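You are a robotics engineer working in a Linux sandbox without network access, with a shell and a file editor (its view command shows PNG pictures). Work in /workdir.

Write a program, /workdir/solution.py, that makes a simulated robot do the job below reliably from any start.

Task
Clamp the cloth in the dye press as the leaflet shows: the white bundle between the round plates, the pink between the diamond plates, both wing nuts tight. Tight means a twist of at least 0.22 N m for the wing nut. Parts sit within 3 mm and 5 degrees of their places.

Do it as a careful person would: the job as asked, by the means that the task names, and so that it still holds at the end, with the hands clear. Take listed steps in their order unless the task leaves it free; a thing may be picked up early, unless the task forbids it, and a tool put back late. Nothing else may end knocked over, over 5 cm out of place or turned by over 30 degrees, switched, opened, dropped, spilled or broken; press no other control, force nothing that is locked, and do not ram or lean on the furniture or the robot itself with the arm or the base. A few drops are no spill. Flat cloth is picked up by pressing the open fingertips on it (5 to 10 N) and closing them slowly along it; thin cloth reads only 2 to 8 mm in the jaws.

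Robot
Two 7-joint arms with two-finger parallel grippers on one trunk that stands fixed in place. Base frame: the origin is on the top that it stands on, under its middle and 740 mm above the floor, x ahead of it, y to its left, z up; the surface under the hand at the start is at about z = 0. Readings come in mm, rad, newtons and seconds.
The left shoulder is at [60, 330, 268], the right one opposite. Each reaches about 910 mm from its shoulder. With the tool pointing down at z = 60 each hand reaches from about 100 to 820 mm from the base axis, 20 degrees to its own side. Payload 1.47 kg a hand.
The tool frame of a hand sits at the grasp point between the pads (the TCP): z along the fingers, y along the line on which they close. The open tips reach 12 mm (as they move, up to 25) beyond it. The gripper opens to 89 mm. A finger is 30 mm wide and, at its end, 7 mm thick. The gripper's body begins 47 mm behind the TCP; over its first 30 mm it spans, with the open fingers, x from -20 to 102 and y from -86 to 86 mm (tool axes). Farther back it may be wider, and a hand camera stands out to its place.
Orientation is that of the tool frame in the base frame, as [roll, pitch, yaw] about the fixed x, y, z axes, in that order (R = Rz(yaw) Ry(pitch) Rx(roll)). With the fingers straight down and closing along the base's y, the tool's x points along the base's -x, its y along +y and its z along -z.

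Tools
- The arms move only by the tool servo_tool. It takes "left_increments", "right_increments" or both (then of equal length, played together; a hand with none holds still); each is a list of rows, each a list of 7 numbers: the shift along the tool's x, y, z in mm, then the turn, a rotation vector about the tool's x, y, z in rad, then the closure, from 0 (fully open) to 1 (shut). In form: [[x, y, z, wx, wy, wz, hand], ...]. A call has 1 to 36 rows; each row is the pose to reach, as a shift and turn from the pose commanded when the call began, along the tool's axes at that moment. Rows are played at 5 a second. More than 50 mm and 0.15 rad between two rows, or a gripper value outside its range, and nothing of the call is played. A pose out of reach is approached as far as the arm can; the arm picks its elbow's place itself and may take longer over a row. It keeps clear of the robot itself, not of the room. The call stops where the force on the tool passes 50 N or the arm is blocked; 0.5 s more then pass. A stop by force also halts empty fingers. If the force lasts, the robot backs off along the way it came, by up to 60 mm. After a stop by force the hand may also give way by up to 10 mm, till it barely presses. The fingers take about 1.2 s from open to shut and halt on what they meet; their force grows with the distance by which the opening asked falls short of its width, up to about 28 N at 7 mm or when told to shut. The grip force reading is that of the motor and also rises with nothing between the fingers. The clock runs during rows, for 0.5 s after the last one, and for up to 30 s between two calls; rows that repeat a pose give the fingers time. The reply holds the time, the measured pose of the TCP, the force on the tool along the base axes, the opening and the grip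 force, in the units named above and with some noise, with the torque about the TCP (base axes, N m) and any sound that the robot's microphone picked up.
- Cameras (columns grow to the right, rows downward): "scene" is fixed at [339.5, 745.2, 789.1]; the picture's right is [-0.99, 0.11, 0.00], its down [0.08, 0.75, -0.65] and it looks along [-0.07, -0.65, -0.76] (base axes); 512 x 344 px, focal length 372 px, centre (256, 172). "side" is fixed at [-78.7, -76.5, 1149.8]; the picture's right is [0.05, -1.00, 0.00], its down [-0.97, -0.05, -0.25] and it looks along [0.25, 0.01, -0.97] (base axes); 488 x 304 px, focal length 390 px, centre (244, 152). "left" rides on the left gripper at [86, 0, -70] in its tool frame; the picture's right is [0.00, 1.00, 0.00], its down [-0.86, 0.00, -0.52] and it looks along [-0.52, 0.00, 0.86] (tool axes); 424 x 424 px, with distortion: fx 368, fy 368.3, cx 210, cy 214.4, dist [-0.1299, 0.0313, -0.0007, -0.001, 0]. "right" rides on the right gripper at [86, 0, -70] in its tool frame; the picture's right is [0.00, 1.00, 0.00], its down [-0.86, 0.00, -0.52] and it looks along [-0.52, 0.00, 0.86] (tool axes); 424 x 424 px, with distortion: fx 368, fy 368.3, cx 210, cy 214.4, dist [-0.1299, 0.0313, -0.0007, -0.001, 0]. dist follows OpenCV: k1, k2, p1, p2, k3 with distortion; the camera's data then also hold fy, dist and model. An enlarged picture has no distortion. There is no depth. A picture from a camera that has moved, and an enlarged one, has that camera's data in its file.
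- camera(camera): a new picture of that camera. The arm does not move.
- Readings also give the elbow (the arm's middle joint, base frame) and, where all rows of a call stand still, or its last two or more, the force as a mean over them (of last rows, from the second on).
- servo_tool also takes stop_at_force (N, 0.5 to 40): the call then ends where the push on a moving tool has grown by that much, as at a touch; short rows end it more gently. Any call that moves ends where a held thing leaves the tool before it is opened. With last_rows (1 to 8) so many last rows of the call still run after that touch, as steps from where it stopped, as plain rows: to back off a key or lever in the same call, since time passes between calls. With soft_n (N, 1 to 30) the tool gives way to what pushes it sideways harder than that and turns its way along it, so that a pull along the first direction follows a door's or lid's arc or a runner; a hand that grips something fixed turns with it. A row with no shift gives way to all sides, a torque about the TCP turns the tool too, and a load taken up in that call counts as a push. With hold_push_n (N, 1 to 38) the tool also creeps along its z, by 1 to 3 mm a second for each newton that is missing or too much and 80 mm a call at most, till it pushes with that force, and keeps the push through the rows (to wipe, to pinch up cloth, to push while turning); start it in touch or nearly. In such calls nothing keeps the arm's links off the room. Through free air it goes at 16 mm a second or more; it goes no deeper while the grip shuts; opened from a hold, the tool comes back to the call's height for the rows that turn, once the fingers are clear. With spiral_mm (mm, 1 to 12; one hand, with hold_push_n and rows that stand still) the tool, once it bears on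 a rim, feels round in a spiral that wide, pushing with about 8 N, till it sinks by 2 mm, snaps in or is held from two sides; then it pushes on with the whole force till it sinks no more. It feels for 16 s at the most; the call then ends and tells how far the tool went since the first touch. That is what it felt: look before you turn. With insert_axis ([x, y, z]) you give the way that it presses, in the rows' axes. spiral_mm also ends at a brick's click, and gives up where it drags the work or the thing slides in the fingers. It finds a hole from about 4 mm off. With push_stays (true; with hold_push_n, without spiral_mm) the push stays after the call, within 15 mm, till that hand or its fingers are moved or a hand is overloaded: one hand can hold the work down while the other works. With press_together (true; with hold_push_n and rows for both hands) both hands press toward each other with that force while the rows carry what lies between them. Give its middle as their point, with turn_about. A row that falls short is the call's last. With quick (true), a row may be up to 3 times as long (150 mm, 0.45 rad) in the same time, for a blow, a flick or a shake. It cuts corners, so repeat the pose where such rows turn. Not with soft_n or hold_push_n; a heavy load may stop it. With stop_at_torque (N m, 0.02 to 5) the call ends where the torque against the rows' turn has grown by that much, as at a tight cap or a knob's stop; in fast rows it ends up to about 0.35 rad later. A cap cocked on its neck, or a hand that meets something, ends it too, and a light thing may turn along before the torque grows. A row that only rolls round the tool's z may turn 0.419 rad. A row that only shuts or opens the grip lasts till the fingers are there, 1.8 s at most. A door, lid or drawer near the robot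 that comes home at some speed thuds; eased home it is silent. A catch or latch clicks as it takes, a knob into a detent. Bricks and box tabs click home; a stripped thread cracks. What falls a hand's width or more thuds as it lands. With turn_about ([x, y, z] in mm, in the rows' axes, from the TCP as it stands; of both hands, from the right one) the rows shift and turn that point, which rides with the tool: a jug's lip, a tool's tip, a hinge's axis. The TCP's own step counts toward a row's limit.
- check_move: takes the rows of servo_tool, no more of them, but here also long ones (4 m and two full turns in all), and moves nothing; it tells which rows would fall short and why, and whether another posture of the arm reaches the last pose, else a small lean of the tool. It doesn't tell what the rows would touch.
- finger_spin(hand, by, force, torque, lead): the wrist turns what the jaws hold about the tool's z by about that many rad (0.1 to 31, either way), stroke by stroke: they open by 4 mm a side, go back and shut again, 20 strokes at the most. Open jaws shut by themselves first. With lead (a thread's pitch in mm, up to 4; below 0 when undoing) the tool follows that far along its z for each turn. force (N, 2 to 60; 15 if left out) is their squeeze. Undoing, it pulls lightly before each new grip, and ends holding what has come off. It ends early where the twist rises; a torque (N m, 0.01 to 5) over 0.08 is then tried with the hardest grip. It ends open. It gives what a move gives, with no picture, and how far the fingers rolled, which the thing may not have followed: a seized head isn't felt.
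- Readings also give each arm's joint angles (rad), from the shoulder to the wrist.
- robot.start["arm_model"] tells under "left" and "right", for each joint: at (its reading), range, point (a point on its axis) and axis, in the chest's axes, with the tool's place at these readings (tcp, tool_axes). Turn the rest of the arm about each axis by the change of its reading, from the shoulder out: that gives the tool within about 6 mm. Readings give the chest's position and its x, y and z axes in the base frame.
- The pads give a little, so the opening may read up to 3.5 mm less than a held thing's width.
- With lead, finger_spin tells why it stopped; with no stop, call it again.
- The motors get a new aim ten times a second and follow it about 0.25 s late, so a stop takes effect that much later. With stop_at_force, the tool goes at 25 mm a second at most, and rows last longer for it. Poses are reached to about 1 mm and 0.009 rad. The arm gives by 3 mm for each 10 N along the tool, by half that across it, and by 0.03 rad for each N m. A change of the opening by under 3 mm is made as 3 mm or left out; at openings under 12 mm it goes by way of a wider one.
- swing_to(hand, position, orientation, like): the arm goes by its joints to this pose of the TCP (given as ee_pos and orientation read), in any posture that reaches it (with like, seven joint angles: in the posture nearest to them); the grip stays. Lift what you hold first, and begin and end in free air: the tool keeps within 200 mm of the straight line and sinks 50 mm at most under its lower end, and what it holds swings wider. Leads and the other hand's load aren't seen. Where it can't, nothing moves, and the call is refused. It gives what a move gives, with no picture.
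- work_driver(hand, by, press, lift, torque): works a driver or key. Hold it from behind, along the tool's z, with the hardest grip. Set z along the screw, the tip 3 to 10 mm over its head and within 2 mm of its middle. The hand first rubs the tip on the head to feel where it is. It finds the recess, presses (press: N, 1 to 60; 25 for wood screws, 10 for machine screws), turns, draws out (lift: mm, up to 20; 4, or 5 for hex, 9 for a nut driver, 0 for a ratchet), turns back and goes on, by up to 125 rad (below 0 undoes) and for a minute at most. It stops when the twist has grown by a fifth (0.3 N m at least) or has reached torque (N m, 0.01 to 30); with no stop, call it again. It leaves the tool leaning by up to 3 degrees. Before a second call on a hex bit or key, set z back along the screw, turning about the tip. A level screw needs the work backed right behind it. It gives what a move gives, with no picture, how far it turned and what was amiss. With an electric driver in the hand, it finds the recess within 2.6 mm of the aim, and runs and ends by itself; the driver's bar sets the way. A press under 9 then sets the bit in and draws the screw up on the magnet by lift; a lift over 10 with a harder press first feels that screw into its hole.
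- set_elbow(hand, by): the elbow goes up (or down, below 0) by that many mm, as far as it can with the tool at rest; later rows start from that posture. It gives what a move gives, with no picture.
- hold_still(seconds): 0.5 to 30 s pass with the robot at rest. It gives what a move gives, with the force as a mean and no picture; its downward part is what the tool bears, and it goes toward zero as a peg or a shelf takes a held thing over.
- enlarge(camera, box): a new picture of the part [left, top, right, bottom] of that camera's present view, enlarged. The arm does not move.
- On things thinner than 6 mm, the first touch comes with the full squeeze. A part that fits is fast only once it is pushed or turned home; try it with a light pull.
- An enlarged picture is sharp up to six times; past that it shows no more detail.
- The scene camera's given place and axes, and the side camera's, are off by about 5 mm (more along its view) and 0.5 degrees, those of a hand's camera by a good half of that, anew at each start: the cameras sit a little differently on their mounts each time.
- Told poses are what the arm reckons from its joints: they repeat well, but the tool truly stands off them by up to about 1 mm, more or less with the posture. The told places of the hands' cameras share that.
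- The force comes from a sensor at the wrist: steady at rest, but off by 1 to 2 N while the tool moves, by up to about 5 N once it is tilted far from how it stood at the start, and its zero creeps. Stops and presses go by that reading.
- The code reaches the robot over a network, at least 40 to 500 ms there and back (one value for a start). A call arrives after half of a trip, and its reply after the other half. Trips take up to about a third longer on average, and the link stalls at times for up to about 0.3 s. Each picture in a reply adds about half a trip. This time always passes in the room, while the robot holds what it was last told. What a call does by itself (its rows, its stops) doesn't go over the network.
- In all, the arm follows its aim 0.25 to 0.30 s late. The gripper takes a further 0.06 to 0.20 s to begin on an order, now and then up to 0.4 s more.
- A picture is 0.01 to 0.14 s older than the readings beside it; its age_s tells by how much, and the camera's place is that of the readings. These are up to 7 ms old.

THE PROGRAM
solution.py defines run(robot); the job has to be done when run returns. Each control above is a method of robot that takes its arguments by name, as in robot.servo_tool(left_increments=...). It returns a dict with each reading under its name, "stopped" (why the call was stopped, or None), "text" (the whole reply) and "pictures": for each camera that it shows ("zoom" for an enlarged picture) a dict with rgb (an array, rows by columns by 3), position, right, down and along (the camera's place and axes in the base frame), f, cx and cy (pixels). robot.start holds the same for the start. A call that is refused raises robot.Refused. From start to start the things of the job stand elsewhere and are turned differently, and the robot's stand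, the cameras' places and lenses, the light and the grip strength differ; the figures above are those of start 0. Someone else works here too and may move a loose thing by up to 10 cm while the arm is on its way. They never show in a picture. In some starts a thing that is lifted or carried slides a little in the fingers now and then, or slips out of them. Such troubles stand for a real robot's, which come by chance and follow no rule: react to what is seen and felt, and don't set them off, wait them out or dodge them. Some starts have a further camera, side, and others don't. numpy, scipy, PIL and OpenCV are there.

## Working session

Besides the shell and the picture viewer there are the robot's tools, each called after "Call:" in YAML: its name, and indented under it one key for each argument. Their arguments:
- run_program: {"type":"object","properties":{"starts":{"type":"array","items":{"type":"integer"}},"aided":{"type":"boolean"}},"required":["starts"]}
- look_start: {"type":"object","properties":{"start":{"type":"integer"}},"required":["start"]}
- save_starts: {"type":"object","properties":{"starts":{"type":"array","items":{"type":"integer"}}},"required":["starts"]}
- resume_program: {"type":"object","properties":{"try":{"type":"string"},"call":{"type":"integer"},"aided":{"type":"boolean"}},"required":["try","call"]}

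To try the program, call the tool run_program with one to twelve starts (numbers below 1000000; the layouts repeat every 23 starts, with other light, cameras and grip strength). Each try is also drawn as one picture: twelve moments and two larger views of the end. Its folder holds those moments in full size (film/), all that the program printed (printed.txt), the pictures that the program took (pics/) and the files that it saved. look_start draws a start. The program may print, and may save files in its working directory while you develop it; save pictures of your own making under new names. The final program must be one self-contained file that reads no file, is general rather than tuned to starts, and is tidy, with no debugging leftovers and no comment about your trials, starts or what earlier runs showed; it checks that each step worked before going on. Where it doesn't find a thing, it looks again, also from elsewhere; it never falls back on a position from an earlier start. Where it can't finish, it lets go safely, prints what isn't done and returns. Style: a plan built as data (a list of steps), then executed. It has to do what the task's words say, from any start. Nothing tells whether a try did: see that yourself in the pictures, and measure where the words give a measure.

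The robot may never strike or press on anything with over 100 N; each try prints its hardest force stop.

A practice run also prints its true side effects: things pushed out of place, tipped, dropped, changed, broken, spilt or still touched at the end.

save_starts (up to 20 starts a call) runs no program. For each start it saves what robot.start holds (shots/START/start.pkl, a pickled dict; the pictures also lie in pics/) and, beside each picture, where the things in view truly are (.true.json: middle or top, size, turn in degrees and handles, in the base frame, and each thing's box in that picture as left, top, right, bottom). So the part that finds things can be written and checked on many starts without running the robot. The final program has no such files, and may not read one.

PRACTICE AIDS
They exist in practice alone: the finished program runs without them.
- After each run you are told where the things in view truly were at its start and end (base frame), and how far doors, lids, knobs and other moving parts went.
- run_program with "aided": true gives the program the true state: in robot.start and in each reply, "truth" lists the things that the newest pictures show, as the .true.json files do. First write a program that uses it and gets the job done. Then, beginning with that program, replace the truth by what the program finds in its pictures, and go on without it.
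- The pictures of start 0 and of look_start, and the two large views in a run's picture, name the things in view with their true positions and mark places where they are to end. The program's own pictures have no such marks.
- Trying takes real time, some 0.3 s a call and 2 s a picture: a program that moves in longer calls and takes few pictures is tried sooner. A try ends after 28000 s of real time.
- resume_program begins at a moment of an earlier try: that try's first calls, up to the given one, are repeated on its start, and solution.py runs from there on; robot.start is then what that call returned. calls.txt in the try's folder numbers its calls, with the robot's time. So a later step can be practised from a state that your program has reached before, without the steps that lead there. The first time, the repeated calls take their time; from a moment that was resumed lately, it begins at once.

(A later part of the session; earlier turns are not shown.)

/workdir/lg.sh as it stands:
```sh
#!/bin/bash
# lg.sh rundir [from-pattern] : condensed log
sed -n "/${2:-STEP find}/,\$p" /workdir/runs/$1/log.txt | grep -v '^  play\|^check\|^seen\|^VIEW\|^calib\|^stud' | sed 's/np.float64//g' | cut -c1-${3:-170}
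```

Call:
run_program:
  starts: [40,41,42,43,44,45,46,47,48,49,50,53]

```text
start 40: the program ran to its end; ended at 1155 s after 763 calls; force stops 0; side effects: none; picture: runs/026_start40/film.png
truly, at the start (base frame, mm): dye press base middle [170.0, -7.0, 59.0], turned -89.0 degrees; round plate middle [211.0, 191.0, 5.0], turned -90.0 degrees; white cloth bundle middle [268.0, 429.0, 9.0], turned 59.0 degrees; round plate middle [326.0, 232.0, 5.0], turned -99.0 degrees; diamond plate middle [203.0, -206.0, 5.0], turned 81.0 degrees; pink cloth bundle middle [268.0, -421.0, 9.0], turned -103.0 degrees; diamond plate middle [322.0, -253.0, 5.0], turned -72.0 degrees; clamp bar middle [399.0, -31.0, 6.0], turned -81.0 degrees; thick washer middle [16.0, 223.0, 4.0], turned -145.0 degrees; thick washer middle [437.0, 163.0, 4.0], turned -100.0 degrees; wing nut middle [298.0, 102.0, 8.0], turned -82.0 degrees; wing nut middle [309.0, -9.0, 10.0], turned -22.0 degrees; leaflet middle [579.0, -66.0, 133.0], turned -86.0 degrees; sealed dye tub middle [515.0, 380.0, 42.0], turned -101.0 degrees; sealed dye tub middle [515.0, -380.0, 42.0], turned -74.0 degrees; sealed dye tub middle [355.0, 550.0, 42.0], turned -110.0 degrees
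truly, at the end (base frame, mm): dye press base middle [170.0, -6.0, 59.0], turned -90.0 degrees; round plate middle [169.0, -6.0, 42.0], turned -90.0 degrees; white cloth bundle middle [170.0, -5.0, 29.0], turned -91.0 degrees; round plate middle [170.0, -6.0, 16.0], turned -90.0 degrees; diamond plate middle [169.0, -7.0, 78.0], turned -91.0 degrees; pink cloth bundle middle [169.0, -8.0, 65.0], turned 90.0 degrees; diamond plate middle [170.0, -6.0, 51.0], turned 90.0 degrees; clamp bar middle [169.0, -6.0, 89.0], turned -90.0 degrees; thick washer middle [169.0, 61.0, 99.0], turned -168.0 degrees; thick washer middle [168.0, -74.0, 99.0], turned -110.0 degrees; wing nut middle [170.0, 62.0, 113.0], turned 160.0 degrees; wing nut middle [169.0, -74.0, 113.0], turned -68.0 degrees; sealed dye tub middle [355.0, -550.0, 42.0], turned -83.0 degrees; sealed dye tub middle [355.0, 550.0, 42.0], turned -110.0 degrees

start 41: the program ran to its end; ended at 1639 s after 1089 calls; force stops 0; side effects: none; picture: runs/026_start41/film.png
truly, at the start (base frame, mm): dye press base middle [94.0, -163.0, 59.0], turned 74.0 degrees; round plate middle [172.0, 45.0, 5.0], turned -80.0 degrees; white cloth bundle middle [236.0, 228.0, 9.0], turned -68.0 degrees; round plate middle [346.0, 126.0, 5.0], turned -102.0 degrees; diamond plate middle [214.0, -320.0, 5.0], turned -84.0 degrees; pink cloth bundle middle [280.0, -508.0, 9.0], turned -51.0 degrees; diamond plate middle [312.0, -353.0, 5.0], turned -90.0 degrees; clamp bar middle [430.0, 18.0, 6.0], turned 86.0 degrees; thick washer middle [339.0, -120.0, 4.0], turned 48.0 degrees; thick washer middle [304.0, -183.0, 4.0], turned 167.0 degrees; wing nut middle [225.0, -180.0, 8.0], turned 128.0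 degrees; wing nut middle [283.0, -64.0, 10.0], turned 40.0 degrees; sealed dye tub middle [355.0, -650.0, 42.0], turned -83.0 degrees; leaflet middle [578.0, -184.0, 133.0], turned -90.0 degrees; sealed dye tub middle [515.0, -480.0, 42.0], turned -74.0 degrees; sealed dye tub middle [605.0, -650.0, 42.0], turned -65.0 degrees
truly, at the end (base frame, mm): dye press base middle [112.0, -125.0, 59.0], turned 70.0 degrees; round plate middle [113.0, -126.0, 16.0], turned -110.0 degrees; white cloth bundle middle [112.0, -127.0, 29.0], turned -110.0 degrees; round plate middle [112.0, -126.0, 42.0], turned -110.0 degrees; diamond plate middle [111.0, -125.0, 78.0], turned -110.0 degrees; pink cloth bundle middle [111.0, -126.0, 65.0], turned 71.0 degrees; diamond plate middle [112.0, -125.0, 51.0], turned 71.0 degrees; clamp bar middle [112.0, -125.0, 89.0], turned 70.0 degrees; thick washer middle [89.0, -189.0, 99.0], turned 135.0 degrees; thick washer middle [135.0, -61.0, 99.0], turned -121.0 degrees; wing nut middle [135.0, -61.0, 113.0], turned 43.0 degrees; wing nut middle [89.0, -189.0, 113.0], turned -66.0 degrees; sealed dye tub middle [355.0, -650.0, 42.0], turned -83.0 degrees; wound wool ball middle [335.0, 870.0, 32.0], turned 60.0 degrees; sealed dye tub middle [355.0, 450.0, 42.0], turned -110.0 degrees
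put on the first wing nut: the wing nut slipped out of the fingers
put on the second wing nut: the wing nut slipped out of the fingers

start 42: the program ran to its end; ended at 1247 s after 891 calls; force stops 0; side effects: none; picture: runs/026_start42/film.png
truly, at the start (base frame, mm): dye press base middle [234.0, -192.0, 59.0], turned -88.0 degrees; round plate middle [178.0, 13.0, 5.0], turned -85.0 degrees; white cloth bundle middle [241.0, 200.0, 9.0], turned -119.0 degrees; round plate middle [255.0, 24.0, 5.0], turned -92.0 degrees; diamond plate middle [176.0, -439.0, 5.0], turned -77.0 degrees; pink cloth bundle middle [128.0, -588.0, 9.0], turned -91.0 degrees; diamond plate middle [289.0, -421.0, 5.0], turned -108.0 degrees; clamp bar middle [89.0, -179.0, 6.0], turned 108.0 degrees; thick washer middle [350.0, -263.0, 4.0], turned 157.0 degrees; thick washer middle [318.0, -45.0, 4.0], turned 85.0 degrees; wing nut middle [356.0, -131.0, 10.0], turned 16.0 degrees; wing nut middle [335.0, -313.0, 10.0], turned 5.0 degrees; leaflet middle [527.0, -288.0, 133.0], turned -88.0 degrees; sealed dye tub middle [515.0, -580.0, 42.0], turned -74.0 degrees; sealed dye tub middle [515.0, 180.0, 42.0], turned -101.0 degrees
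truly, at the end (base frame, mm): dye press base middle [233.0, -193.0, 59.0], turned -89.0 degrees; round plate middle [233.0, -193.0, 42.0], turned -89.0 degrees; white cloth bundle middle [232.0, -193.0, 29.0], turned -88.0 degrees; round plate middle [232.0, -193.0, 16.0], turned -89.0 degrees; diamond plate middle [233.0, -193.0, 78.0], turned 91.0 degrees; pink cloth bundle middle [233.0, -195.0, 65.0], turned 91.0 degrees; diamond plate middle [233.0, -193.0, 51.0], turned 91.0 degrees; clamp bar middle [233.0, -193.0, 89.0], turned -89.0 degrees; thick washer middle [234.0, -261.0, 99.0], turned -48.0 degrees; thick washer middle [230.0, -125.0, 99.0], turned 75.0 degrees; wing nut middle [234.0, -261.0, 113.0], turned 133.0 degrees; wing nut middle [231.0, -125.0, 113.0], turned -7.0 degrees; sealed dye tub middle [355.0, -750.0, 42.0], turned -83.0 degrees; sealed dye tub middle [515.0, -580.0, 42.0], turned -74.0 degrees
white bundle: the white bundle slipped out of the fingers
second round plate: the round plate slipped out of the fingers
first diamond plate: the diamond plate slipped out of the fingers

start 43: the program ran to its end; ended at 947 s after 692 calls; force stops 0; side effects: none; picture: runs/026_start43/film.png
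truly, at the start (base frame, mm): dye press base middle [189.0, 87.0, 59.0], turned -99.0 degrees; round plate middle [204.0, 304.0, 5.0], turned -80.0 degrees; white cloth bundle middle [305.0, 476.0, 9.0], turned 80.0 degrees; round plate middle [337.0, 296.0, 5.0], turned -98.0 degrees; diamond plate middle [89.0, -117.0, 5.0], turned -99.0 degrees; pink cloth bundle middle [344.0, -207.0, 9.0], turned -120.0 degrees; diamond plate middle [245.0, -127.0, 5.0], turned -85.0 degrees; clamp bar middle [374.0, 85.0, 6.0], turned -84.0 degrees; thick washer middle [388.0, -52.0, 4.0], turned -27.0 degrees; thick washer middle [446.0, 153.0, 4.0], turned -99.0 degrees; wing nut middle [298.0, 168.0, 10.0], turned -30.0 degrees; wing nut middle [315.0, -39.0, 10.0], turned -1.0 degrees; leaflet middle [587.0, 122.0, 133.0], turned -94.0 degrees; sealed dye tub middle [515.0, 480.0, 42.0], turned -101.0 degrees; sealed dye tub middle [515.0, -280.0, 42.0], turned -74.0 degrees
truly, at the end (base frame, mm): dye press base middle [187.0, 88.0, 59.0], turned -100.0 degrees; round plate middle [186.0, 88.0, 42.0], turned 80.0 degrees; white cloth bundle middle [186.0, 88.0, 29.0], turned -101.0 degrees; round plate middle [186.0, 87.0, 16.0], turned 80.0 degrees; diamond plate middle [186.0, 88.0, 78.0], turned 80.0 degrees; pink cloth bundle middle [187.0, 89.0, 65.0], turned -101.0 degrees; diamond plate middle [187.0, 88.0, 51.0], turned -100.0 degrees; clamp bar middle [186.0, 88.0, 89.0], turned -100.0 degrees; thick washer middle [174.0, 22.0, 99.0], turned -47.0 degrees; thick washer middle [199.0, 154.0, 99.0], turned -96.0 degrees; wing nut middle [175.0, 21.0, 113.0], turned -40.0 degrees; wing nut middle [199.0, 155.0, 113.0], turned -123.0 degrees; sealed dye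 tub middle [355.0, 650.0, 42.0], turned -110.0 degrees; sealed dye tub middle [355.0, -450.0, 42.0], turned -83.0 degrees

start 44: the program ran to its end; ended at 1515 s after 912 calls; force stops 0; side effects: none; picture: runs/026_start44/film.png
truly, at the start (base frame, mm): dye press base middle [196.0, -84.0, 59.0], turned -100.0 degrees; round plate middle [154.0, 126.0, 5.0], turned -106.0 degrees; white cloth bundle middle [224.0, 297.0, 9.0], turned -55.0 degrees; round plate middle [283.0, 132.0, 5.0], turned -90.0 degrees; diamond plate middle [169.0, -330.0, 5.0], turned -77.0 degrees; pink cloth bundle middle [196.0, -478.0, 9.0], turned -89.0 degrees; diamond plate middle [300.0, -328.0, 5.0], turned -94.0 degrees; clamp bar middle [416.0, -221.0, 6.0], turned 90.0 degrees; thick washer middle [381.0, 68.0, 4.0], turned -73.0 degrees; thick washer middle [307.0, -165.0, 4.0], turned -78.0 degrees; wing nut middle [336.0, 7.0, 8.0], turned 23.0 degrees; wing nut middle [318.0, -57.0, 10.0], turned -25.0 degrees; leaflet middle [562.0, -110.0, 133.0], turned -95.0 degrees; sealed dye tub middle [515.0, -480.0, 42.0], turned -74.0 degrees; sealed dye tub middle [355.0, -650.0, 42.0], turned -83.0 degrees; sealed dye tub middle [515.0, 280.0, 42.0], turned -101.0 degrees
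truly, at the end (base frame, mm): dye press base middle [196.0, -84.0, 59.0], turned -100.0 degrees; round plate middle [196.0, -84.0, 42.0], turned -101.0 degrees; white cloth bundle middle [196.0, -83.0, 29.0], turned 80.0 degrees; round plate middle [196.0, -84.0, 15.0], turned -100.0 degrees; diamond plate middle [197.0, -84.0, 78.0], turned 80.0 degrees; pink cloth bundle middle [196.0, -85.0, 65.0], turned 80.0 degrees; diamond plate middle [196.0, -84.0, 51.0], turned -100.0 degrees; clamp bar middle [196.0, -83.0, 89.0], turned 79.0 degrees; thick washer middle [209.0, -17.0, 99.0], turned -90.0 degrees; thick washer middle [183.0, -151.0, 99.0], turned -82.0 degrees; wing nut middle [208.0, -17.0, 113.0], turned -92.0 degrees; wing nut middle [184.0, -151.0, 113.0], turned -64.0 degrees; sealed dye tub middle [355.0, -650.0, 42.0], turned -83.0 degrees; sealed dye tub middle [355.0, 450.0, 42.0], turned -110.0 degrees
first round plate: the round plate slipped out of the fingers

start 45: the program ran to its end; ended at 1409 s after 1084 calls; force stops 0; side effects: none; picture: runs/026_start45/film.png
truly, at the start (base frame, mm): dye press base middle [404.0, 180.0, 59.0], turned 97.0 degrees; round plate middle [106.0, 129.0, 5.0], turned -56.0 degrees; white cloth bundle middle [284.0, 301.0, 9.0], turned 81.0 degrees; round plate middle [242.0, 142.0, 5.0], turned -106.0 degrees; diamond plate middle [199.0, -298.0, 5.0], turned -82.0 degrees; pink cloth bundle middle [291.0, -511.0, 9.0], turned 29.0 degrees; diamond plate middle [302.0, -331.0, 5.0], turned -105.0 degrees; clamp bar middle [435.0, -113.0, 6.0], turned -75.0 degrees; thick washer middle [139.0, -60.0, 4.0], turned 82.0 degrees; thick washer middle [279.0, -207.0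, 4.0], turned 154.0 degrees; wing nut middle [231.0, -111.0, 8.0], turned -159.0 degrees; wing nut middle [316.0, -62.0, 8.0], turned -51.0 degrees; sealed dye tub middle [515.0, 280.0, 42.0], turned -101.0 degrees; leaflet middle [596.0, 8.0, 133.0], turned -92.0 degrees; sealed dye tub middle [515.0, -480.0, 42.0], turned -74.0 degrees; sealed dye tub middle [355.0, 450.0, 42.0], turned -110.0 degrees
truly, at the end (base frame, mm): dye press base middle [404.0, 180.0, 59.0], turned 97.0 degrees; round plate middle [404.0, 180.0, 42.0], turned 97.0 degrees; white cloth bundle middle [403.0, 180.0, 29.0], turned 98.0 degrees; round plate middle [404.0, 181.0, 16.0], turned -82.0 degrees; diamond plate middle [404.0, 180.0, 78.0], turned -83.0 degrees; pink cloth bundle middle [403.0, 180.0, 65.0], turned 97.0 degrees; diamond plate middle [403.0, 180.0, 51.0], turned -83.0 degrees; clamp bar middle [404.0, 180.0, 89.0], turned -83.0 degrees; thick washer middle [412.0, 112.0, 99.0], turned 56.0 degrees; thick washer middle [396.0, 247.0, 99.0], turned -162.0 degrees; wing nut middle [413.0, 112.0, 113.0], turned -155.0 degrees; wing nut middle [396.0, 247.0, 113.0], turned 113.0 degrees; sealed dye tub middle [355.0, -650.0, 42.0], turned -83.0 degrees; wound wool ball middle [335.0, 870.0, 32.0], turned 60.0 degrees; sealed dye tub middle [355.0, 450.0, 42.0], turned -110.0 degrees
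centre the white bundle: the white bundle does not lie squarely
centre the white bundle: the white bundle does not lie squarely
second round plate: the round plate does not sit in its place
put on the second wing nut: the fingers missed the wing nut

start 46: the program ran to its end; ended at 1249 s after 886 calls; force stops 0; side effects: none; picture: runs/026_start46/film.png
truly, at the start (base frame, mm): dye press base middle [158.0, -34.0, 59.0], turned -1.0 degrees; round plate middle [160.0, 230.0, 5.0], turned -86.0 degrees; white cloth bundle middle [367.0, 402.0, 9.0], turned 84.0 degrees; round plate middle [325.0, 234.0, 5.0], turned -106.0 degrees; diamond plate middle [183.0, -239.0, 5.0], turned -118.0 degrees; pink cloth bundle middle [241.0, -487.0, 9.0], turned 155.0 degrees; diamond plate middle [318.0, -196.0, 5.0], turned -84.0 degrees; clamp bar middle [414.0, -95.0, 6.0], turned 95.0 degrees; thick washer middle [387.0, -259.0, 4.0], turned -83.0 degrees; thick washer middle [130.0, -115.0, 4.0], turned 117.0 degrees; wing nut middle [345.0, 73.0, 10.0], turned 13.0 degrees; wing nut middle [233.0, 87.0, 8.0], turned 45.0 degrees; leaflet middle [595.0, 24.0, 133.0], turned -89.0 degrees; sealed dye tub middle [515.0, 380.0, 42.0], turned -101.0 degrees; sealed dye tub middle [515.0, -380.0, 42.0], turned -74.0 degrees; sealed dye tub middle [355.0, -550.0, 42.0], turned -83.0 degrees
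truly, at the end (base frame, mm): dye press base middle [179.0, -38.0, 59.0], turned -7.0 degrees; round plate middle [179.0, -39.0, 42.0], turned -8.0 degrees; white cloth bundle middle [180.0, -38.0, 29.0], turned -7.0 degrees; round plate middle [178.0, -38.0, 15.0], turned 173.0 degrees; diamond plate middle [179.0, -38.0, 78.0], turned 173.0 degrees; pink cloth bundle middle [179.0, -37.0, 65.0], turned 173.0 degrees; diamond plate middle [180.0, -38.0, 51.0], turned -7.0 degrees; clamp bar middle [180.0, -38.0, 89.0], turned -7.0 degrees; thick washer middle [246.0, -46.0, 98.0], turned -59.0 degrees; thick washer middle [112.0, -29.0, 99.0], turned 100.0 degrees; wing nut middle [112.0, -30.0, 113.0], turned 83.0 degrees; wing nut middle [246.0, -47.0, 112.0], turned -56.0 degrees; sealed dye tub middle [355.0, -550.0, 42.0], turned -83.0 degrees; sealed dye tub middle [355.0, 550.0, 42.0], turned -110.0 degrees
tighten the second wing nut: the studs of the press are not to be seen
tighten the second wing nut: the studs of the press are not to be seen

start 47: the program ran to its end; ended at 1385 s after 853 calls; force stops 0; side effects: none; picture: runs/026_start47/film.png
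truly, at the start (base frame, mm): dye press base middle [219.0, 7.0, 59.0], turned -96.0 degrees; round plate middle [111.0, 118.0, 5.0], turned -93.0 degrees; white cloth bundle middle [346.0, 341.0, 9.0], turned -129.0 degrees; round plate middle [218.0, 233.0, 5.0], turned -86.0 degrees; diamond plate middle [188.0, -251.0, 5.0], turned -63.0 degrees; pink cloth bundle middle [162.0, -420.0, 9.0], turned 30.0 degrees; diamond plate middle [344.0, -219.0, 5.0], turned -88.0 degrees; clamp bar middle [383.0, 40.0, 6.0], turned -80.0 degrees; thick washer middle [436.0, -117.0, 4.0], turned -41.0 degrees; thick washer middle [118.0, -45.0, 4.0], turned -116.0 degrees; wing nut middle [308.0, 134.0, 10.0], turned 22.0 degrees; wing nut middle [330.0, -92.0, 8.0], turned 62.0 degrees; leaflet middle [601.0, 65.0, 133.0], turned -94.0 degrees; sealed dye tub middle [515.0, 380.0, 42.0], turned -101.0 degrees
truly, at the end (base frame, mm): dye press base middle [219.0, 7.0, 59.0], turned -96.0 degrees; round plate middle [219.0, 7.0, 42.0], turned -96.0 degrees; white cloth bundle middle [220.0, 6.0, 29.0], turned 84.0 degrees; round plate middle [219.0, 7.0, 16.0], turned -96.0 degrees; diamond plate middle [219.0, 7.0, 78.0], turned 84.0 degrees; pink cloth bundle middle [218.0, 7.0, 65.0], turned -96.0 degrees; diamond plate middle [218.0, 8.0, 51.0], turned -96.0 degrees; clamp bar middle [219.0, 7.0, 89.0], turned -96.0 degrees; thick washer middle [212.0, -61.0, 99.0], turned -14.0 degrees; thick washer middle [226.0, 74.0, 99.0], turned -167.0 degrees; wing nut middle [212.0, -61.0, 113.0], turned 95.0 degrees; wing nut middle [226.0, 74.0, 113.0], turned 178.0 degrees; sealed dye tub middle [355.0, 550.0, 42.0], turned -110.0 degrees; sealed dye tub middle [355.0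, -550.0, 42.0], turned -83.0 degrees; wound wool ball middle [335.0, 970.0, 32.0], turned 60.0 degrees
second diamond plate: the fingers met something above the diamond plate

start 48: the program ran to its end; ended at 1035 s after 789 calls; force stops 0; side effects: none; picture: runs/026_start48/film.png
truly, at the start (base frame, mm): dye press base middle [209.0, 91.0, 59.0], turned -82.0 degrees; round plate middle [183.0, 355.0, 5.0], turned -76.0 degrees; white cloth bundle middle [368.0, 468.0, 9.0], turned -15.0 degrees; round plate middle [420.0, 269.0, 5.0], turned 105.0 degrees; diamond plate middle [131.0, -121.0, 5.0], turned -65.0 degrees; pink cloth bundle middle [325.0, -336.0, 9.0], turned -146.0 degrees; diamond plate middle [282.0, -157.0, 5.0], turned -70.0 degrees; clamp bar middle [421.0, -88.0, 6.0], turned -77.0 degrees; thick washer middle [74.0, 110.0, 4.0], turned -70.0 degrees; thick washer middle [438.0, 104.0, 4.0], turned -66.0 degrees; wing nut middle [349.0, 102.0, 8.0], turned -2.0 degrees; wing nut middle [313.0, 19.0, 8.0], turned -70.0 degrees; sealed dye tub middle [515.0, 480.0, 42.0], turned -101.0 degrees; leaflet middle [598.0, 116.0, 133.0], turned -87.0 degrees; sealed dye tub middle [515.0, -280.0, 42.0], turned -74.0 degrees; sealed dye tub middle [355.0, 650.0, 42.0], turned -110.0 degrees
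truly, at the end (base frame, mm): dye press base middle [209.0, 90.0, 59.0], turned -82.0 degrees; round plate middle [209.0, 90.0, 42.0], turned 99.0 degrees; white cloth bundle middle [209.0, 89.0, 29.0], turned -82.0 degrees; round plate middle [209.0, 90.0, 15.0], turned 98.0 degrees; diamond plate middle [209.0, 90.0, 78.0], turned -82.0 degrees; pink cloth bundle middle [209.0, 91.0, 65.0], turned -82.0 degrees; diamond plate middle [209.0, 90.0, 51.0], turned -82.0 degrees; clamp bar middle [208.0, 89.0, 89.0], turned -82.0 degrees; thick washer middle [198.0, 158.0, 99.0], turned -44.0 degrees; thick washer middle [219.0, 23.0, 99.0], turned -92.0 degrees; wing nut middle [219.0, 23.0, 113.0], turned -67.0 degrees; wing nut middle [199.0, 158.0, 113.0], turned -71.0 degrees; sealed dye tub middle [355.0, 650.0, 42.0], turned -110.0 degrees; sealed dye tub middle [355.0, -450.0, 42.0], turned -83.0 degrees

start 49: the program ran to its end; ended at 1096 s after 785 calls; force stops 0; side effects: none; picture: runs/026_start49/film.png
truly, at the start (base frame, mm): dye press base middle [216.0, 1.0, 59.0], turned -98.0 degrees; round plate middle [221.0, 221.0, 5.0], turned -89.0 degrees; white cloth bundle middle [380.0, 350.0, 9.0], turned 179.0 degrees; round plate middle [295.0, 215.0, 5.0], turned -90.0 degrees; diamond plate middle [164.0, -208.0, 5.0], turned -100.0 degrees; pink cloth bundle middle [386.0, -432.0, 9.0], turned 90.0 degrees; diamond plate middle [393.0, -135.0, 5.0], turned -90.0 degrees; clamp bar middle [419.0, 208.0, 6.0], turned -99.0 degrees; thick washer middle [123.0, 249.0, 4.0], turned 106.0 degrees; thick washer middle [430.0, 88.0, 4.0], turned -28.0 degrees; wing nut middle [347.0, 100.0, 8.0], turned -21.0 degrees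; wing nut middle [337.0, -18.0, 10.0], turned 26.0 degrees; leaflet middle [597.0, -5.0, 133.0], turned -94.0 degrees; sealed dye tub middle [515.0, 380.0, 42.0], turned -101.0 degrees; sealed dye tub middle [515.0, -380.0, 42.0], turned -74.0 degrees
truly, at the end (base frame, mm): dye press base middle [216.0, 1.0, 59.0], turned -99.0 degrees; round plate middle [216.0, 1.0, 42.0], turned -99.0 degrees; white cloth bundle middle [217.0, 2.0, 29.0], turned 81.0 degrees; round plate middle [216.0, 1.0, 16.0], turned -99.0 degrees; diamond plate middle [215.0, 0.0, 78.0], turned 81.0 degrees; pink cloth bundle middle [216.0, 0.0, 65.0], turned -99.0 degrees; diamond plate middle [216.0, 2.0, 51.0], turned -99.0 degrees; clamp bar middle [216.0, 1.0, 89.0], turned -99.0 degrees; thick washer middle [225.0, 68.0, 99.0], turned 2.0 degrees; thick washer middle [205.0, -66.0, 99.0], turned -31.0 degrees; wing nut middle [226.0, 68.0, 113.0], turned 173.0 degrees; wing nut middle [206.0, -66.0, 113.0], turned -76.0 degrees; sealed dye tub middle [355.0, 550.0, 42.0], turned -110.0 degrees; sealed dye tub middle [355.0, -550.0, 42.0], turned -83.0 degrees
first washer: the washer does not sit in the fingers as it should

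start 50: the program ran to its end; ended at 1179 s after 805 calls; force stops 0; side effects: none; picture: runs/026_start50/film.png
truly, at the start (base frame, mm): dye press base middle [173.0, -23.0, 59.0], turned -146.0 degrees; round plate middle [204.0, 212.0, 5.0], turned -89.0 degrees; white cloth bundle middle [294.0, 321.0, 9.0], turned 178.0 degrees; round plate middle [354.0, 189.0, 5.0], turned -70.0 degrees; diamond plate middle [202.0, -237.0, 5.0], turned -104.0 degrees; pink cloth bundle middle [242.0, -395.0, 9.0], turned 134.0 degrees; diamond plate middle [307.0, -234.0, 5.0], turned -100.0 degrees; clamp bar middle [369.0, 6.0, 6.0], turned -92.0 degrees; thick washer middle [350.0, -119.0, 4.0], turned 74.0 degrees; thick washer middle [85.0, 130.0, 4.0], turned -155.0 degrees; wing nut middle [310.0, 14.0, 8.0], turned 158.0 degrees; wing nut middle [310.0, -72.0, 10.0], turned 3.0 degrees; leaflet middle [566.0, 51.0, 133.0], turned -104.0 degrees; sealed dye tub middle [515.0, 380.0, 42.0], turned -101.0 degrees; sealed dye tub middle [515.0, -380.0, 42.0], turned -74.0 degrees
truly, at the end (base frame, mm): dye press base middle [172.0, -22.0, 59.0], turned -147.0 degrees; round plate middle [173.0, -21.0, 42.0], turned -147.0 degrees; white cloth bundle middle [173.0, -22.0, 29.0], turned 33.0 degrees; round plate middle [172.0, -23.0, 16.0], turned -147.0 degrees; diamond plate middle [172.0, -22.0, 78.0], turned 33.0 degrees; pink cloth bundle middle [172.0, -23.0, 65.0], turned -146.0 degrees; diamond plate middle [173.0, -21.0, 51.0], turned -147.0 degrees; clamp bar middle [171.0, -21.0, 89.0], turned -147.0 degrees; thick washer middle [115.0, -59.0, 99.0], turned 69.0 degrees; thick washer middle [229.0, 16.0, 99.0], turned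 -118.0 degrees; wing nut middle [229.0, 16.0, 113.0], turned -120.0 degrees; wing nut middle [115.0, -59.0, 113.0], turned 112.0 degrees; sealed dye tub middle [355.0, -550.0, 42.0], turned -83.0 degrees; sealed dye tub middle [355.0, 550.0, 42.0], turned -110.0 degrees; wound wool ball middle [335.0, 970.0, 32.0], turned 60.0 degrees

start 53: the program ran to its end; ended at 1333 s after 887 calls; force stops 0; side effects: none; picture: runs/026_start53/film.png
truly, at the start (base frame, mm): dye press base middle [222.0, 207.0, 59.0], turned 94.0 degrees; round plate middle [198.0, 415.0, 5.0], turned -102.0 degrees; white cloth bundle middle [352.0, 595.0, 9.0], turned -89.0 degrees; round plate middle [321.0, 420.0, 5.0], turned -90.0 degrees; diamond plate middle [127.0, -24.0, 5.0], turned -81.0 degrees; pink cloth bundle middle [185.0, -190.0, 9.0], turned 169.0 degrees; diamond plate middle [280.0, -3.0, 5.0], turned -79.0 degrees; clamp bar middle [410.0, -8.0, 6.0], turned 87.0 degrees; thick washer middle [446.0, 348.0, 4.0], turned -84.0 degrees; thick washer middle [406.0, 212.0, 4.0], turned 118.0 degrees; wing nut middle [300.0, 284.0, 8.0], turned 100.0 degrees; wing nut middle [312.0, 123.0, 10.0], turned 13.0 degrees; leaflet middle [588.0, 153.0, 133.0], turned -94.0 degrees; sealed dye tub middle [515.0, 580.0, 42.0], turned -101.0 degrees; sealed dye tub middle [515.0, -180.0, 42.0], turned -74.0 degrees; sealed dye tub middle [355.0, 750.0, 42.0], turned -110.0 degrees
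truly, at the end (base frame, mm): dye press base middle [224.0, 166.0, 59.0], turned 95.0 degrees; round plate middle [224.0, 166.0, 42.0], turned 95.0 degrees; white cloth bundle middle [225.0, 167.0, 29.0], turned 94.0 degrees; round plate middle [225.0, 166.0, 16.0], turned 94.0 degrees; diamond plate middle [223.0, 166.0, 78.0], turned -85.0 degrees; pink cloth bundle middle [224.0, 167.0, 65.0], turned 94.0 degrees; diamond plate middle [225.0, 166.0, 51.0], turned -86.0 degrees; clamp bar middle [224.0, 166.0, 89.0], turned 95.0 degrees; thick washer middle [218.0, 234.0, 99.0], turned -123.0 degrees; thick washer middle [229.0, 99.0, 99.0], turned 90.0 degrees; wing nut middle [219.0, 234.0, 113.0], turned -115.0 degrees; wing nut middle [230.0, 99.0, 113.0], turned -63.0 degrees; sealed dye tub middle [355.0, 750.0, 42.0], turned -110.0 degrees; sealed dye tub middle [515.0, 580.0, 42.0], turned -101.0 degrees
```

```bash
cd /workdir && ls && ./lg.sh runs/026_start45 | cut -c1-170 | tail -120
```

```text
build.py
cal0.py
cal1.py
col.py
dump.py
ed.py
lg.sh
lib0.py
m.py
meas.py
mont.py
my
o.sh
off.py
pics
pl.sh
runs
shots
solution.py
src
src_v1
src_v2
start0
t0.py
tmpsed: can't read /workdir/runs/runs/026_start45/log.txt: No such file or directory
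```

```bash
cd /workdir && ./lg.sh runs/026_start46 | cut -c1-170 | tail -50; cat lg.sh; wc -l src/*.py
```

```text
#!/bin/bash
# lg.sh rundir [from-pattern] : condensed log
sed -n "/${2:-STEP find}/,\$p" /workdir/runs/$1/log.txt | grep -v '^  play\|^check\|^seen\|^VIEW\|^calib\|^stud' | sed 's/np.float64//g' | cut -c1-${3:-170}
   255 src/a_head.py
   508 src/b_vision.py
   223 src/c_arm.py
   243 src/d_bench.py
    41 src/dev.py
   895 src/e_job.py
    11 src/t1.py
  2176 totalsed: can't read /workdir/runs/runs/026_start46/log.txt: No such file or directory
```

```bash
cd /workdir && ./lg.sh 026_start45 | head -130; cat runs/026_start45/printed.txt
```

```text
STEP find the press and room to work round it 0 61.8 18 21:04:46
PRESS left 403.66 179.47 97.2 135.71
AWKWARD 0.14
STEP first round plate 0 90.1 18 21:05:10
PICK left round plate [242. 142.   4.] Grip(yaw=(1.2859467065882488), tilt=0.0, ahead=-4.0, by=1, rise=0.0, tip_back=0.0)
recognise round plate [241.39 141.69   0.  ] [-0.15 -0.    0.  ] 73.7 0.91 0.97
gripped 52.0 51.7 27.2 [-0.1 -0.1  0.4]
INHAND round plate [-3.04  0.33 24.67] change [-0.19  0.36  0.57] [-0.    -0.002  0.002] 0.93 [0.8  0.47]
LOWER first round plate left -0.47 entry -107.47
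PRESS left 403.32 179.57 97.2 136.1
INPLACE first round plate [0.54 0.57 0.  ] 0.3 1.88
STEP white bundle 0 132.9 20 21:06:04
PICK right white bundle [283. 301.   9.] Grip(yaw=(4.5583220407973375), tilt=0.0, ahead=-4.0, by=1, rise=0.0, tip_back=0.0)
recognise white bundle [283.79 302.12   0.  ] [0.17 0.2  0.  ] 81.2 0.84 0.9
gripped 54.0 53.4 22.3 [ 0.3 -0.1  0.3]
INHAND white bundle [-3.71 -0.41 25.47] change [ 0.39 -0.43 -0.82] [-0.    -0.016  0.002] 0.98 [0.87 0.68]
LOWER white bundle left 1.47 entry -6.53
PRESS right 400.84 180.05 99.86 136.04
INPLACE white bundle [-2.28 -3.72  0.  ] -2.4 1.99
STEP centre the white bundle 0 174.9 21 21:06:51
PRESS right 403.19 180.88 97.62 135.64
INPLACE white bundle [-2.82 -1.49  0.  ] -0.2 1.97
STRAIGHTEN [-2.82 -1.49]
PRESS right 400.76 179.65 99.88 136.27
INPLACE white bundle [ 0.11 -1.29  0.  ] -2.9 1.99
STRAIGHTEN [ 0.11 -1.29]
PRESS right 403.86 180.5 97.34 136.4
INPLACE white bundle [-0.4  3.5  0. ] 1.4 1.95
STRAIGHTEN [-0.4  3.5]
PRESS right 400.64 180.7 99.87 136.2
INPLACE white bundle [-1.7  -2.05  0.  ] -2.3 1.99
STRAIGHTEN [-1.7  -2.05]
TROUBLE the white bundle does not lie squarely
STEP centre the white bundle 1 248.2 23 21:08:04
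STEP centre the white bundle 0 249.0 23 21:08:05
PRESS right 403.34 179.91 97.56 135.92
INPLACE white bundle [1.24 1.16 0.  ] -0.1 1.76
STRAIGHTEN [1.24 1.16]
PRESS right 403.67 180.76 97.23 136.3
INPLACE white bundle [-1.36  1.15  0.  ] 0.6 1.96
STRAIGHTEN [-1.36  1.15]
PRESS right 400.82 180.66 99.69 135.55
INPLACE white bundle [-1.13 -1.81  0.  ] -2.1 1.99
STRAIGHTEN [-1.13 -1.81]
PRESS right 403.87 180.54 97.3 136.11
INPLACE white bundle [-0.35  3.71  0.  ] 2.6 1.85
STRAIGHTEN [-0.35  3.71]
TROUBLE the white bundle does not lie squarely
STEP centre the white bundle 1 339.9 25 21:09:38
STEP centre the white bundle 0 340.7 25 21:09:38
PRESS right 400.74 180.71 99.66 135.47
INPLACE white bundle [-1.82 -2.39  0.  ] -2.5 2.0
STRAIGHTEN [-1.82 -2.39]
PRESS right 403.3 179.83 97.58 136.02
INPLACE white bundle [0.8  1.13 0.  ] -0.2 1.78
STEP second round plate 0 367.6 27 21:10:08
PICK right round plate [104. 129.   4.] Grip(yaw=(-4.121072589002326), tilt=0.0, ahead=-4.0, by=1, rise=0.0, tip_back=0.0)
recognise round plate [106.21 129.05   0.  ] [-0.   -0.37  0.  ] 123.9 0.87 0.81
gripped 52.0 51.7 27.3 [ 0.1 -0.2  0.4]
INHAND round plate [-3.25 -0.37 23.74] change [-0.05 -0.38  0.13] [ 0.    -0.005 -0.001] 0.85 [0.75 0.49]
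LOWER second round plate left -0.35 entry -80.35
PRESS right 400.31 180.72 99.75 135.77
INPLACE second round plate [ 0.23 -3.68  0.  ] -2.5 1.8
TROUBLE the round plate does not sit in its place
STEP second round plate 1 411.8 28 21:11:04
PRESS right 402.97 180.1 97.4 134.88
INPLACE second round plate [ 0.5  -1.18  0.  ] 0.1 1.85
STEP first diamond plate 0 420.9 29 21:11:14
PICK right diamond plate [ 302. -330.    4.] Grip(yaw=(4.444796381024545), tilt=0.0, ahead=-4.0, by=1, rise=0.0, tip_back=0.0)
recognise diamond plate [ 301.63 -330.61    0.  ] [-0.47 -0.27  0.  ] 74.8 0.91 0.95
gripped 54.0 53.7 27.2 [-0.1  0.1  0.2]
INHAND diamond plate [-3.54 -0.28 23.99] change [-0.02 -0.29  0.09] [ 0.    -0.011 -0.001] 0.83 [0.97 0.51]
LOWER first diamond plate left -0.13 entry -71.13
PRESS right 403.11 180.3 97.53 135.23
INPLACE first diamond plate [-0.16 -0.44  0.  ] -0.0 1.8
STEP see that the white bundle has stayed 0 457.9 30 21:11:59
PRESS right 403.06 180.57 97.74 135.31
INPLACE white bundle [-0.32  2.41  0.  ] 0.4 1.91
STRAIGHTEN [-0.32  2.41]
PRESS right 403.71 180.3 97.26 136.2
INPLACE white bundle [0.28 0.68 0.  ] 0.2 1.55
STEP pink bundle 0 476.1 30 21:12:22
PICK right pink bundle [ 292. -511.    9.] Grip(yaw=(3.647199130275518), tilt=0.0, ahead=-4.0, by=1, rise=0.0, tip_back=0.0)
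recognise pink bundle [ 292.74 -510.03    0.  ] [0.6  0.74 0.  ] 28.9 0.82 0.94
gripped 54.0 53.4 27.7 [ 0.4  0.4 -0.3]
INHAND pink bundle [-4.34 -0.47 26.23] change [ 0.06 -0.44 -1.26] [-0.    -0.013 -0.   ] 0.98 [0.99 0.65]
LOWER pink bundle left 1.4 entry -6.6
PRESS right 402.86 180.55 97.64 135.31
INPLACE pink bundle [-1.89 -0.4   0.  ] -0.5 1.91
STEP centre the pink bundle 0 515.3 31 21:13:13
PRESS right 403.01 180.32 97.74 135.68
INPLACE pink bundle [-1.75 -0.33  0.  ] -0.6 1.9
STRAIGHTEN [-1.75 -0.33]
PRESS right 403.13 180.57 97.57 135.54
INPLACE pink bundle [-0.43  1.06  0.  ] 0.3 1.94
STEP second diamond plate 0 535.3 32 21:13:37
PICK right diamond plate [ 200. -297.    4.] Grip(yaw=(-4.577023423281741), tilt=0.8, ahead=(0.0), by=1, rise=0.0, tip_back=0.0)
recognise diamond plate [ 199.07 -297.69    0.  ] [ 0.08 -0.01  0.  ] 97.6 0.78 0.89
gripped 54.0 53.7 26.7 [ 0.2  0.7 -0.4]
SETDOWN [225.08 -20.13  28.09   0.     0.8 ]
PICK right diamond plate [219. -20.   4.] Grip(yaw=(3.13807201744116), tilt=0.0, ahead=-4.0, by=1, rise=0.0, tip_back=0.0)
recognise diamond plate [218.65 -19.55   0.  ] [0.11 0.23 0.  ] -0.3 0.9 0.95
gripped 54.0 53.7 28.1 [0.6 0.4 1.3]
INHAND diamond plate [-3.67 -0.35 23.48] change [ 0.33 -0.36 -0.22] [ 0.    -0.017 -0.002] 0.83 [0.91 0.5 ]
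LOWER second diamond plate left 9.07 entry -34.93
LOWER second diamond plate left 8.17 entry -35.83
NOT IN -35.83
PRESS right 403.42 180.12 97.76 135.76
INHAND diamond plate [-3.81 -0.45 23.65] change [-0.14 -0.1   0.17] [-0.001 -0.017  0.092] 0.86 [0.88 0.44]
LOWER second diamond plate left 0.24 entry -43.76
PRESS right 403.53 179.96 97.42 136.3
INPLACE second diamond plate [ 0.62 -0.5   0.  ] 0.1 1.71
STEP clamp bar 0 635.8 35 21:15:54
PICK right clamp bar [ 434. -112.    6.] Grip(yaw=(-1.3072167062686262), tilt=0.0, ahead=-4.0, by=1, rise=0.0, tip_back=0.0)
recognise clamp bar [ 434.48 -112.5     0.  ] [ 0.02 -0.08  0.  ] 105.2 0.98 0.98
gripped 32.0 32.0 27.9 [0.3 0.2 0.3]
INHAND clamp bar [-3.14 -0.42 27.59] change [-0.18 -0.42  0.69] [-0.    -0.003  0.002] 0.94 [0.97 0.51]
LOWER clamp bar left -1.4 entry -36.4
PRESS right 403.45 180.43 97.38 136.44
INPLACE clamp bar [ 0.36 -0.98  0.  ] -0.1 1.86
STEP see that the pink bundle has stayed 0 670.5 36 21:16:42
PRESS right 403.35 180.63 97.3 135.78
INPLACE pink bundle [0.83 1.18 0.  ] 0.3 1.99
STEP first washer 0 672.8 37 21:16:45
PICK right washer [144. -59.  12.] Grip(yaw=(-2.639140611406657), tilt=0.0, ahead=(0.0), by=1, rise=0.0, tip_back=0.0)
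PICK right washer [139. -59.   4.] Grip(yaw=(4.319689898685965), tilt=0.0, ahead=0.0, by=1, rise=0.0, tip_back=0.0)
recognise washer [139.14 -59.12   0.  ] [ 0.22 -0.01  0.  ] 2.2 0.79 0.89
gripped 23.2 23.7 27.4 [ 0.7  0.  -0.1]
INHAND washer [ 0.37 -0.37 26.01] change [-0.   -0.38 -0.39] [0.    0.    0.249] 0.95 [0.93 1.  ]
LOWER first washer left -0.01 entry -23.01
centre the white bundle: the white bundle does not lie squarely
centre the white bundle: the white bundle does not lie squarely
second round plate: the round plate does not sit in its place
put on the second wing nut: the fingers missed the wing nut
```

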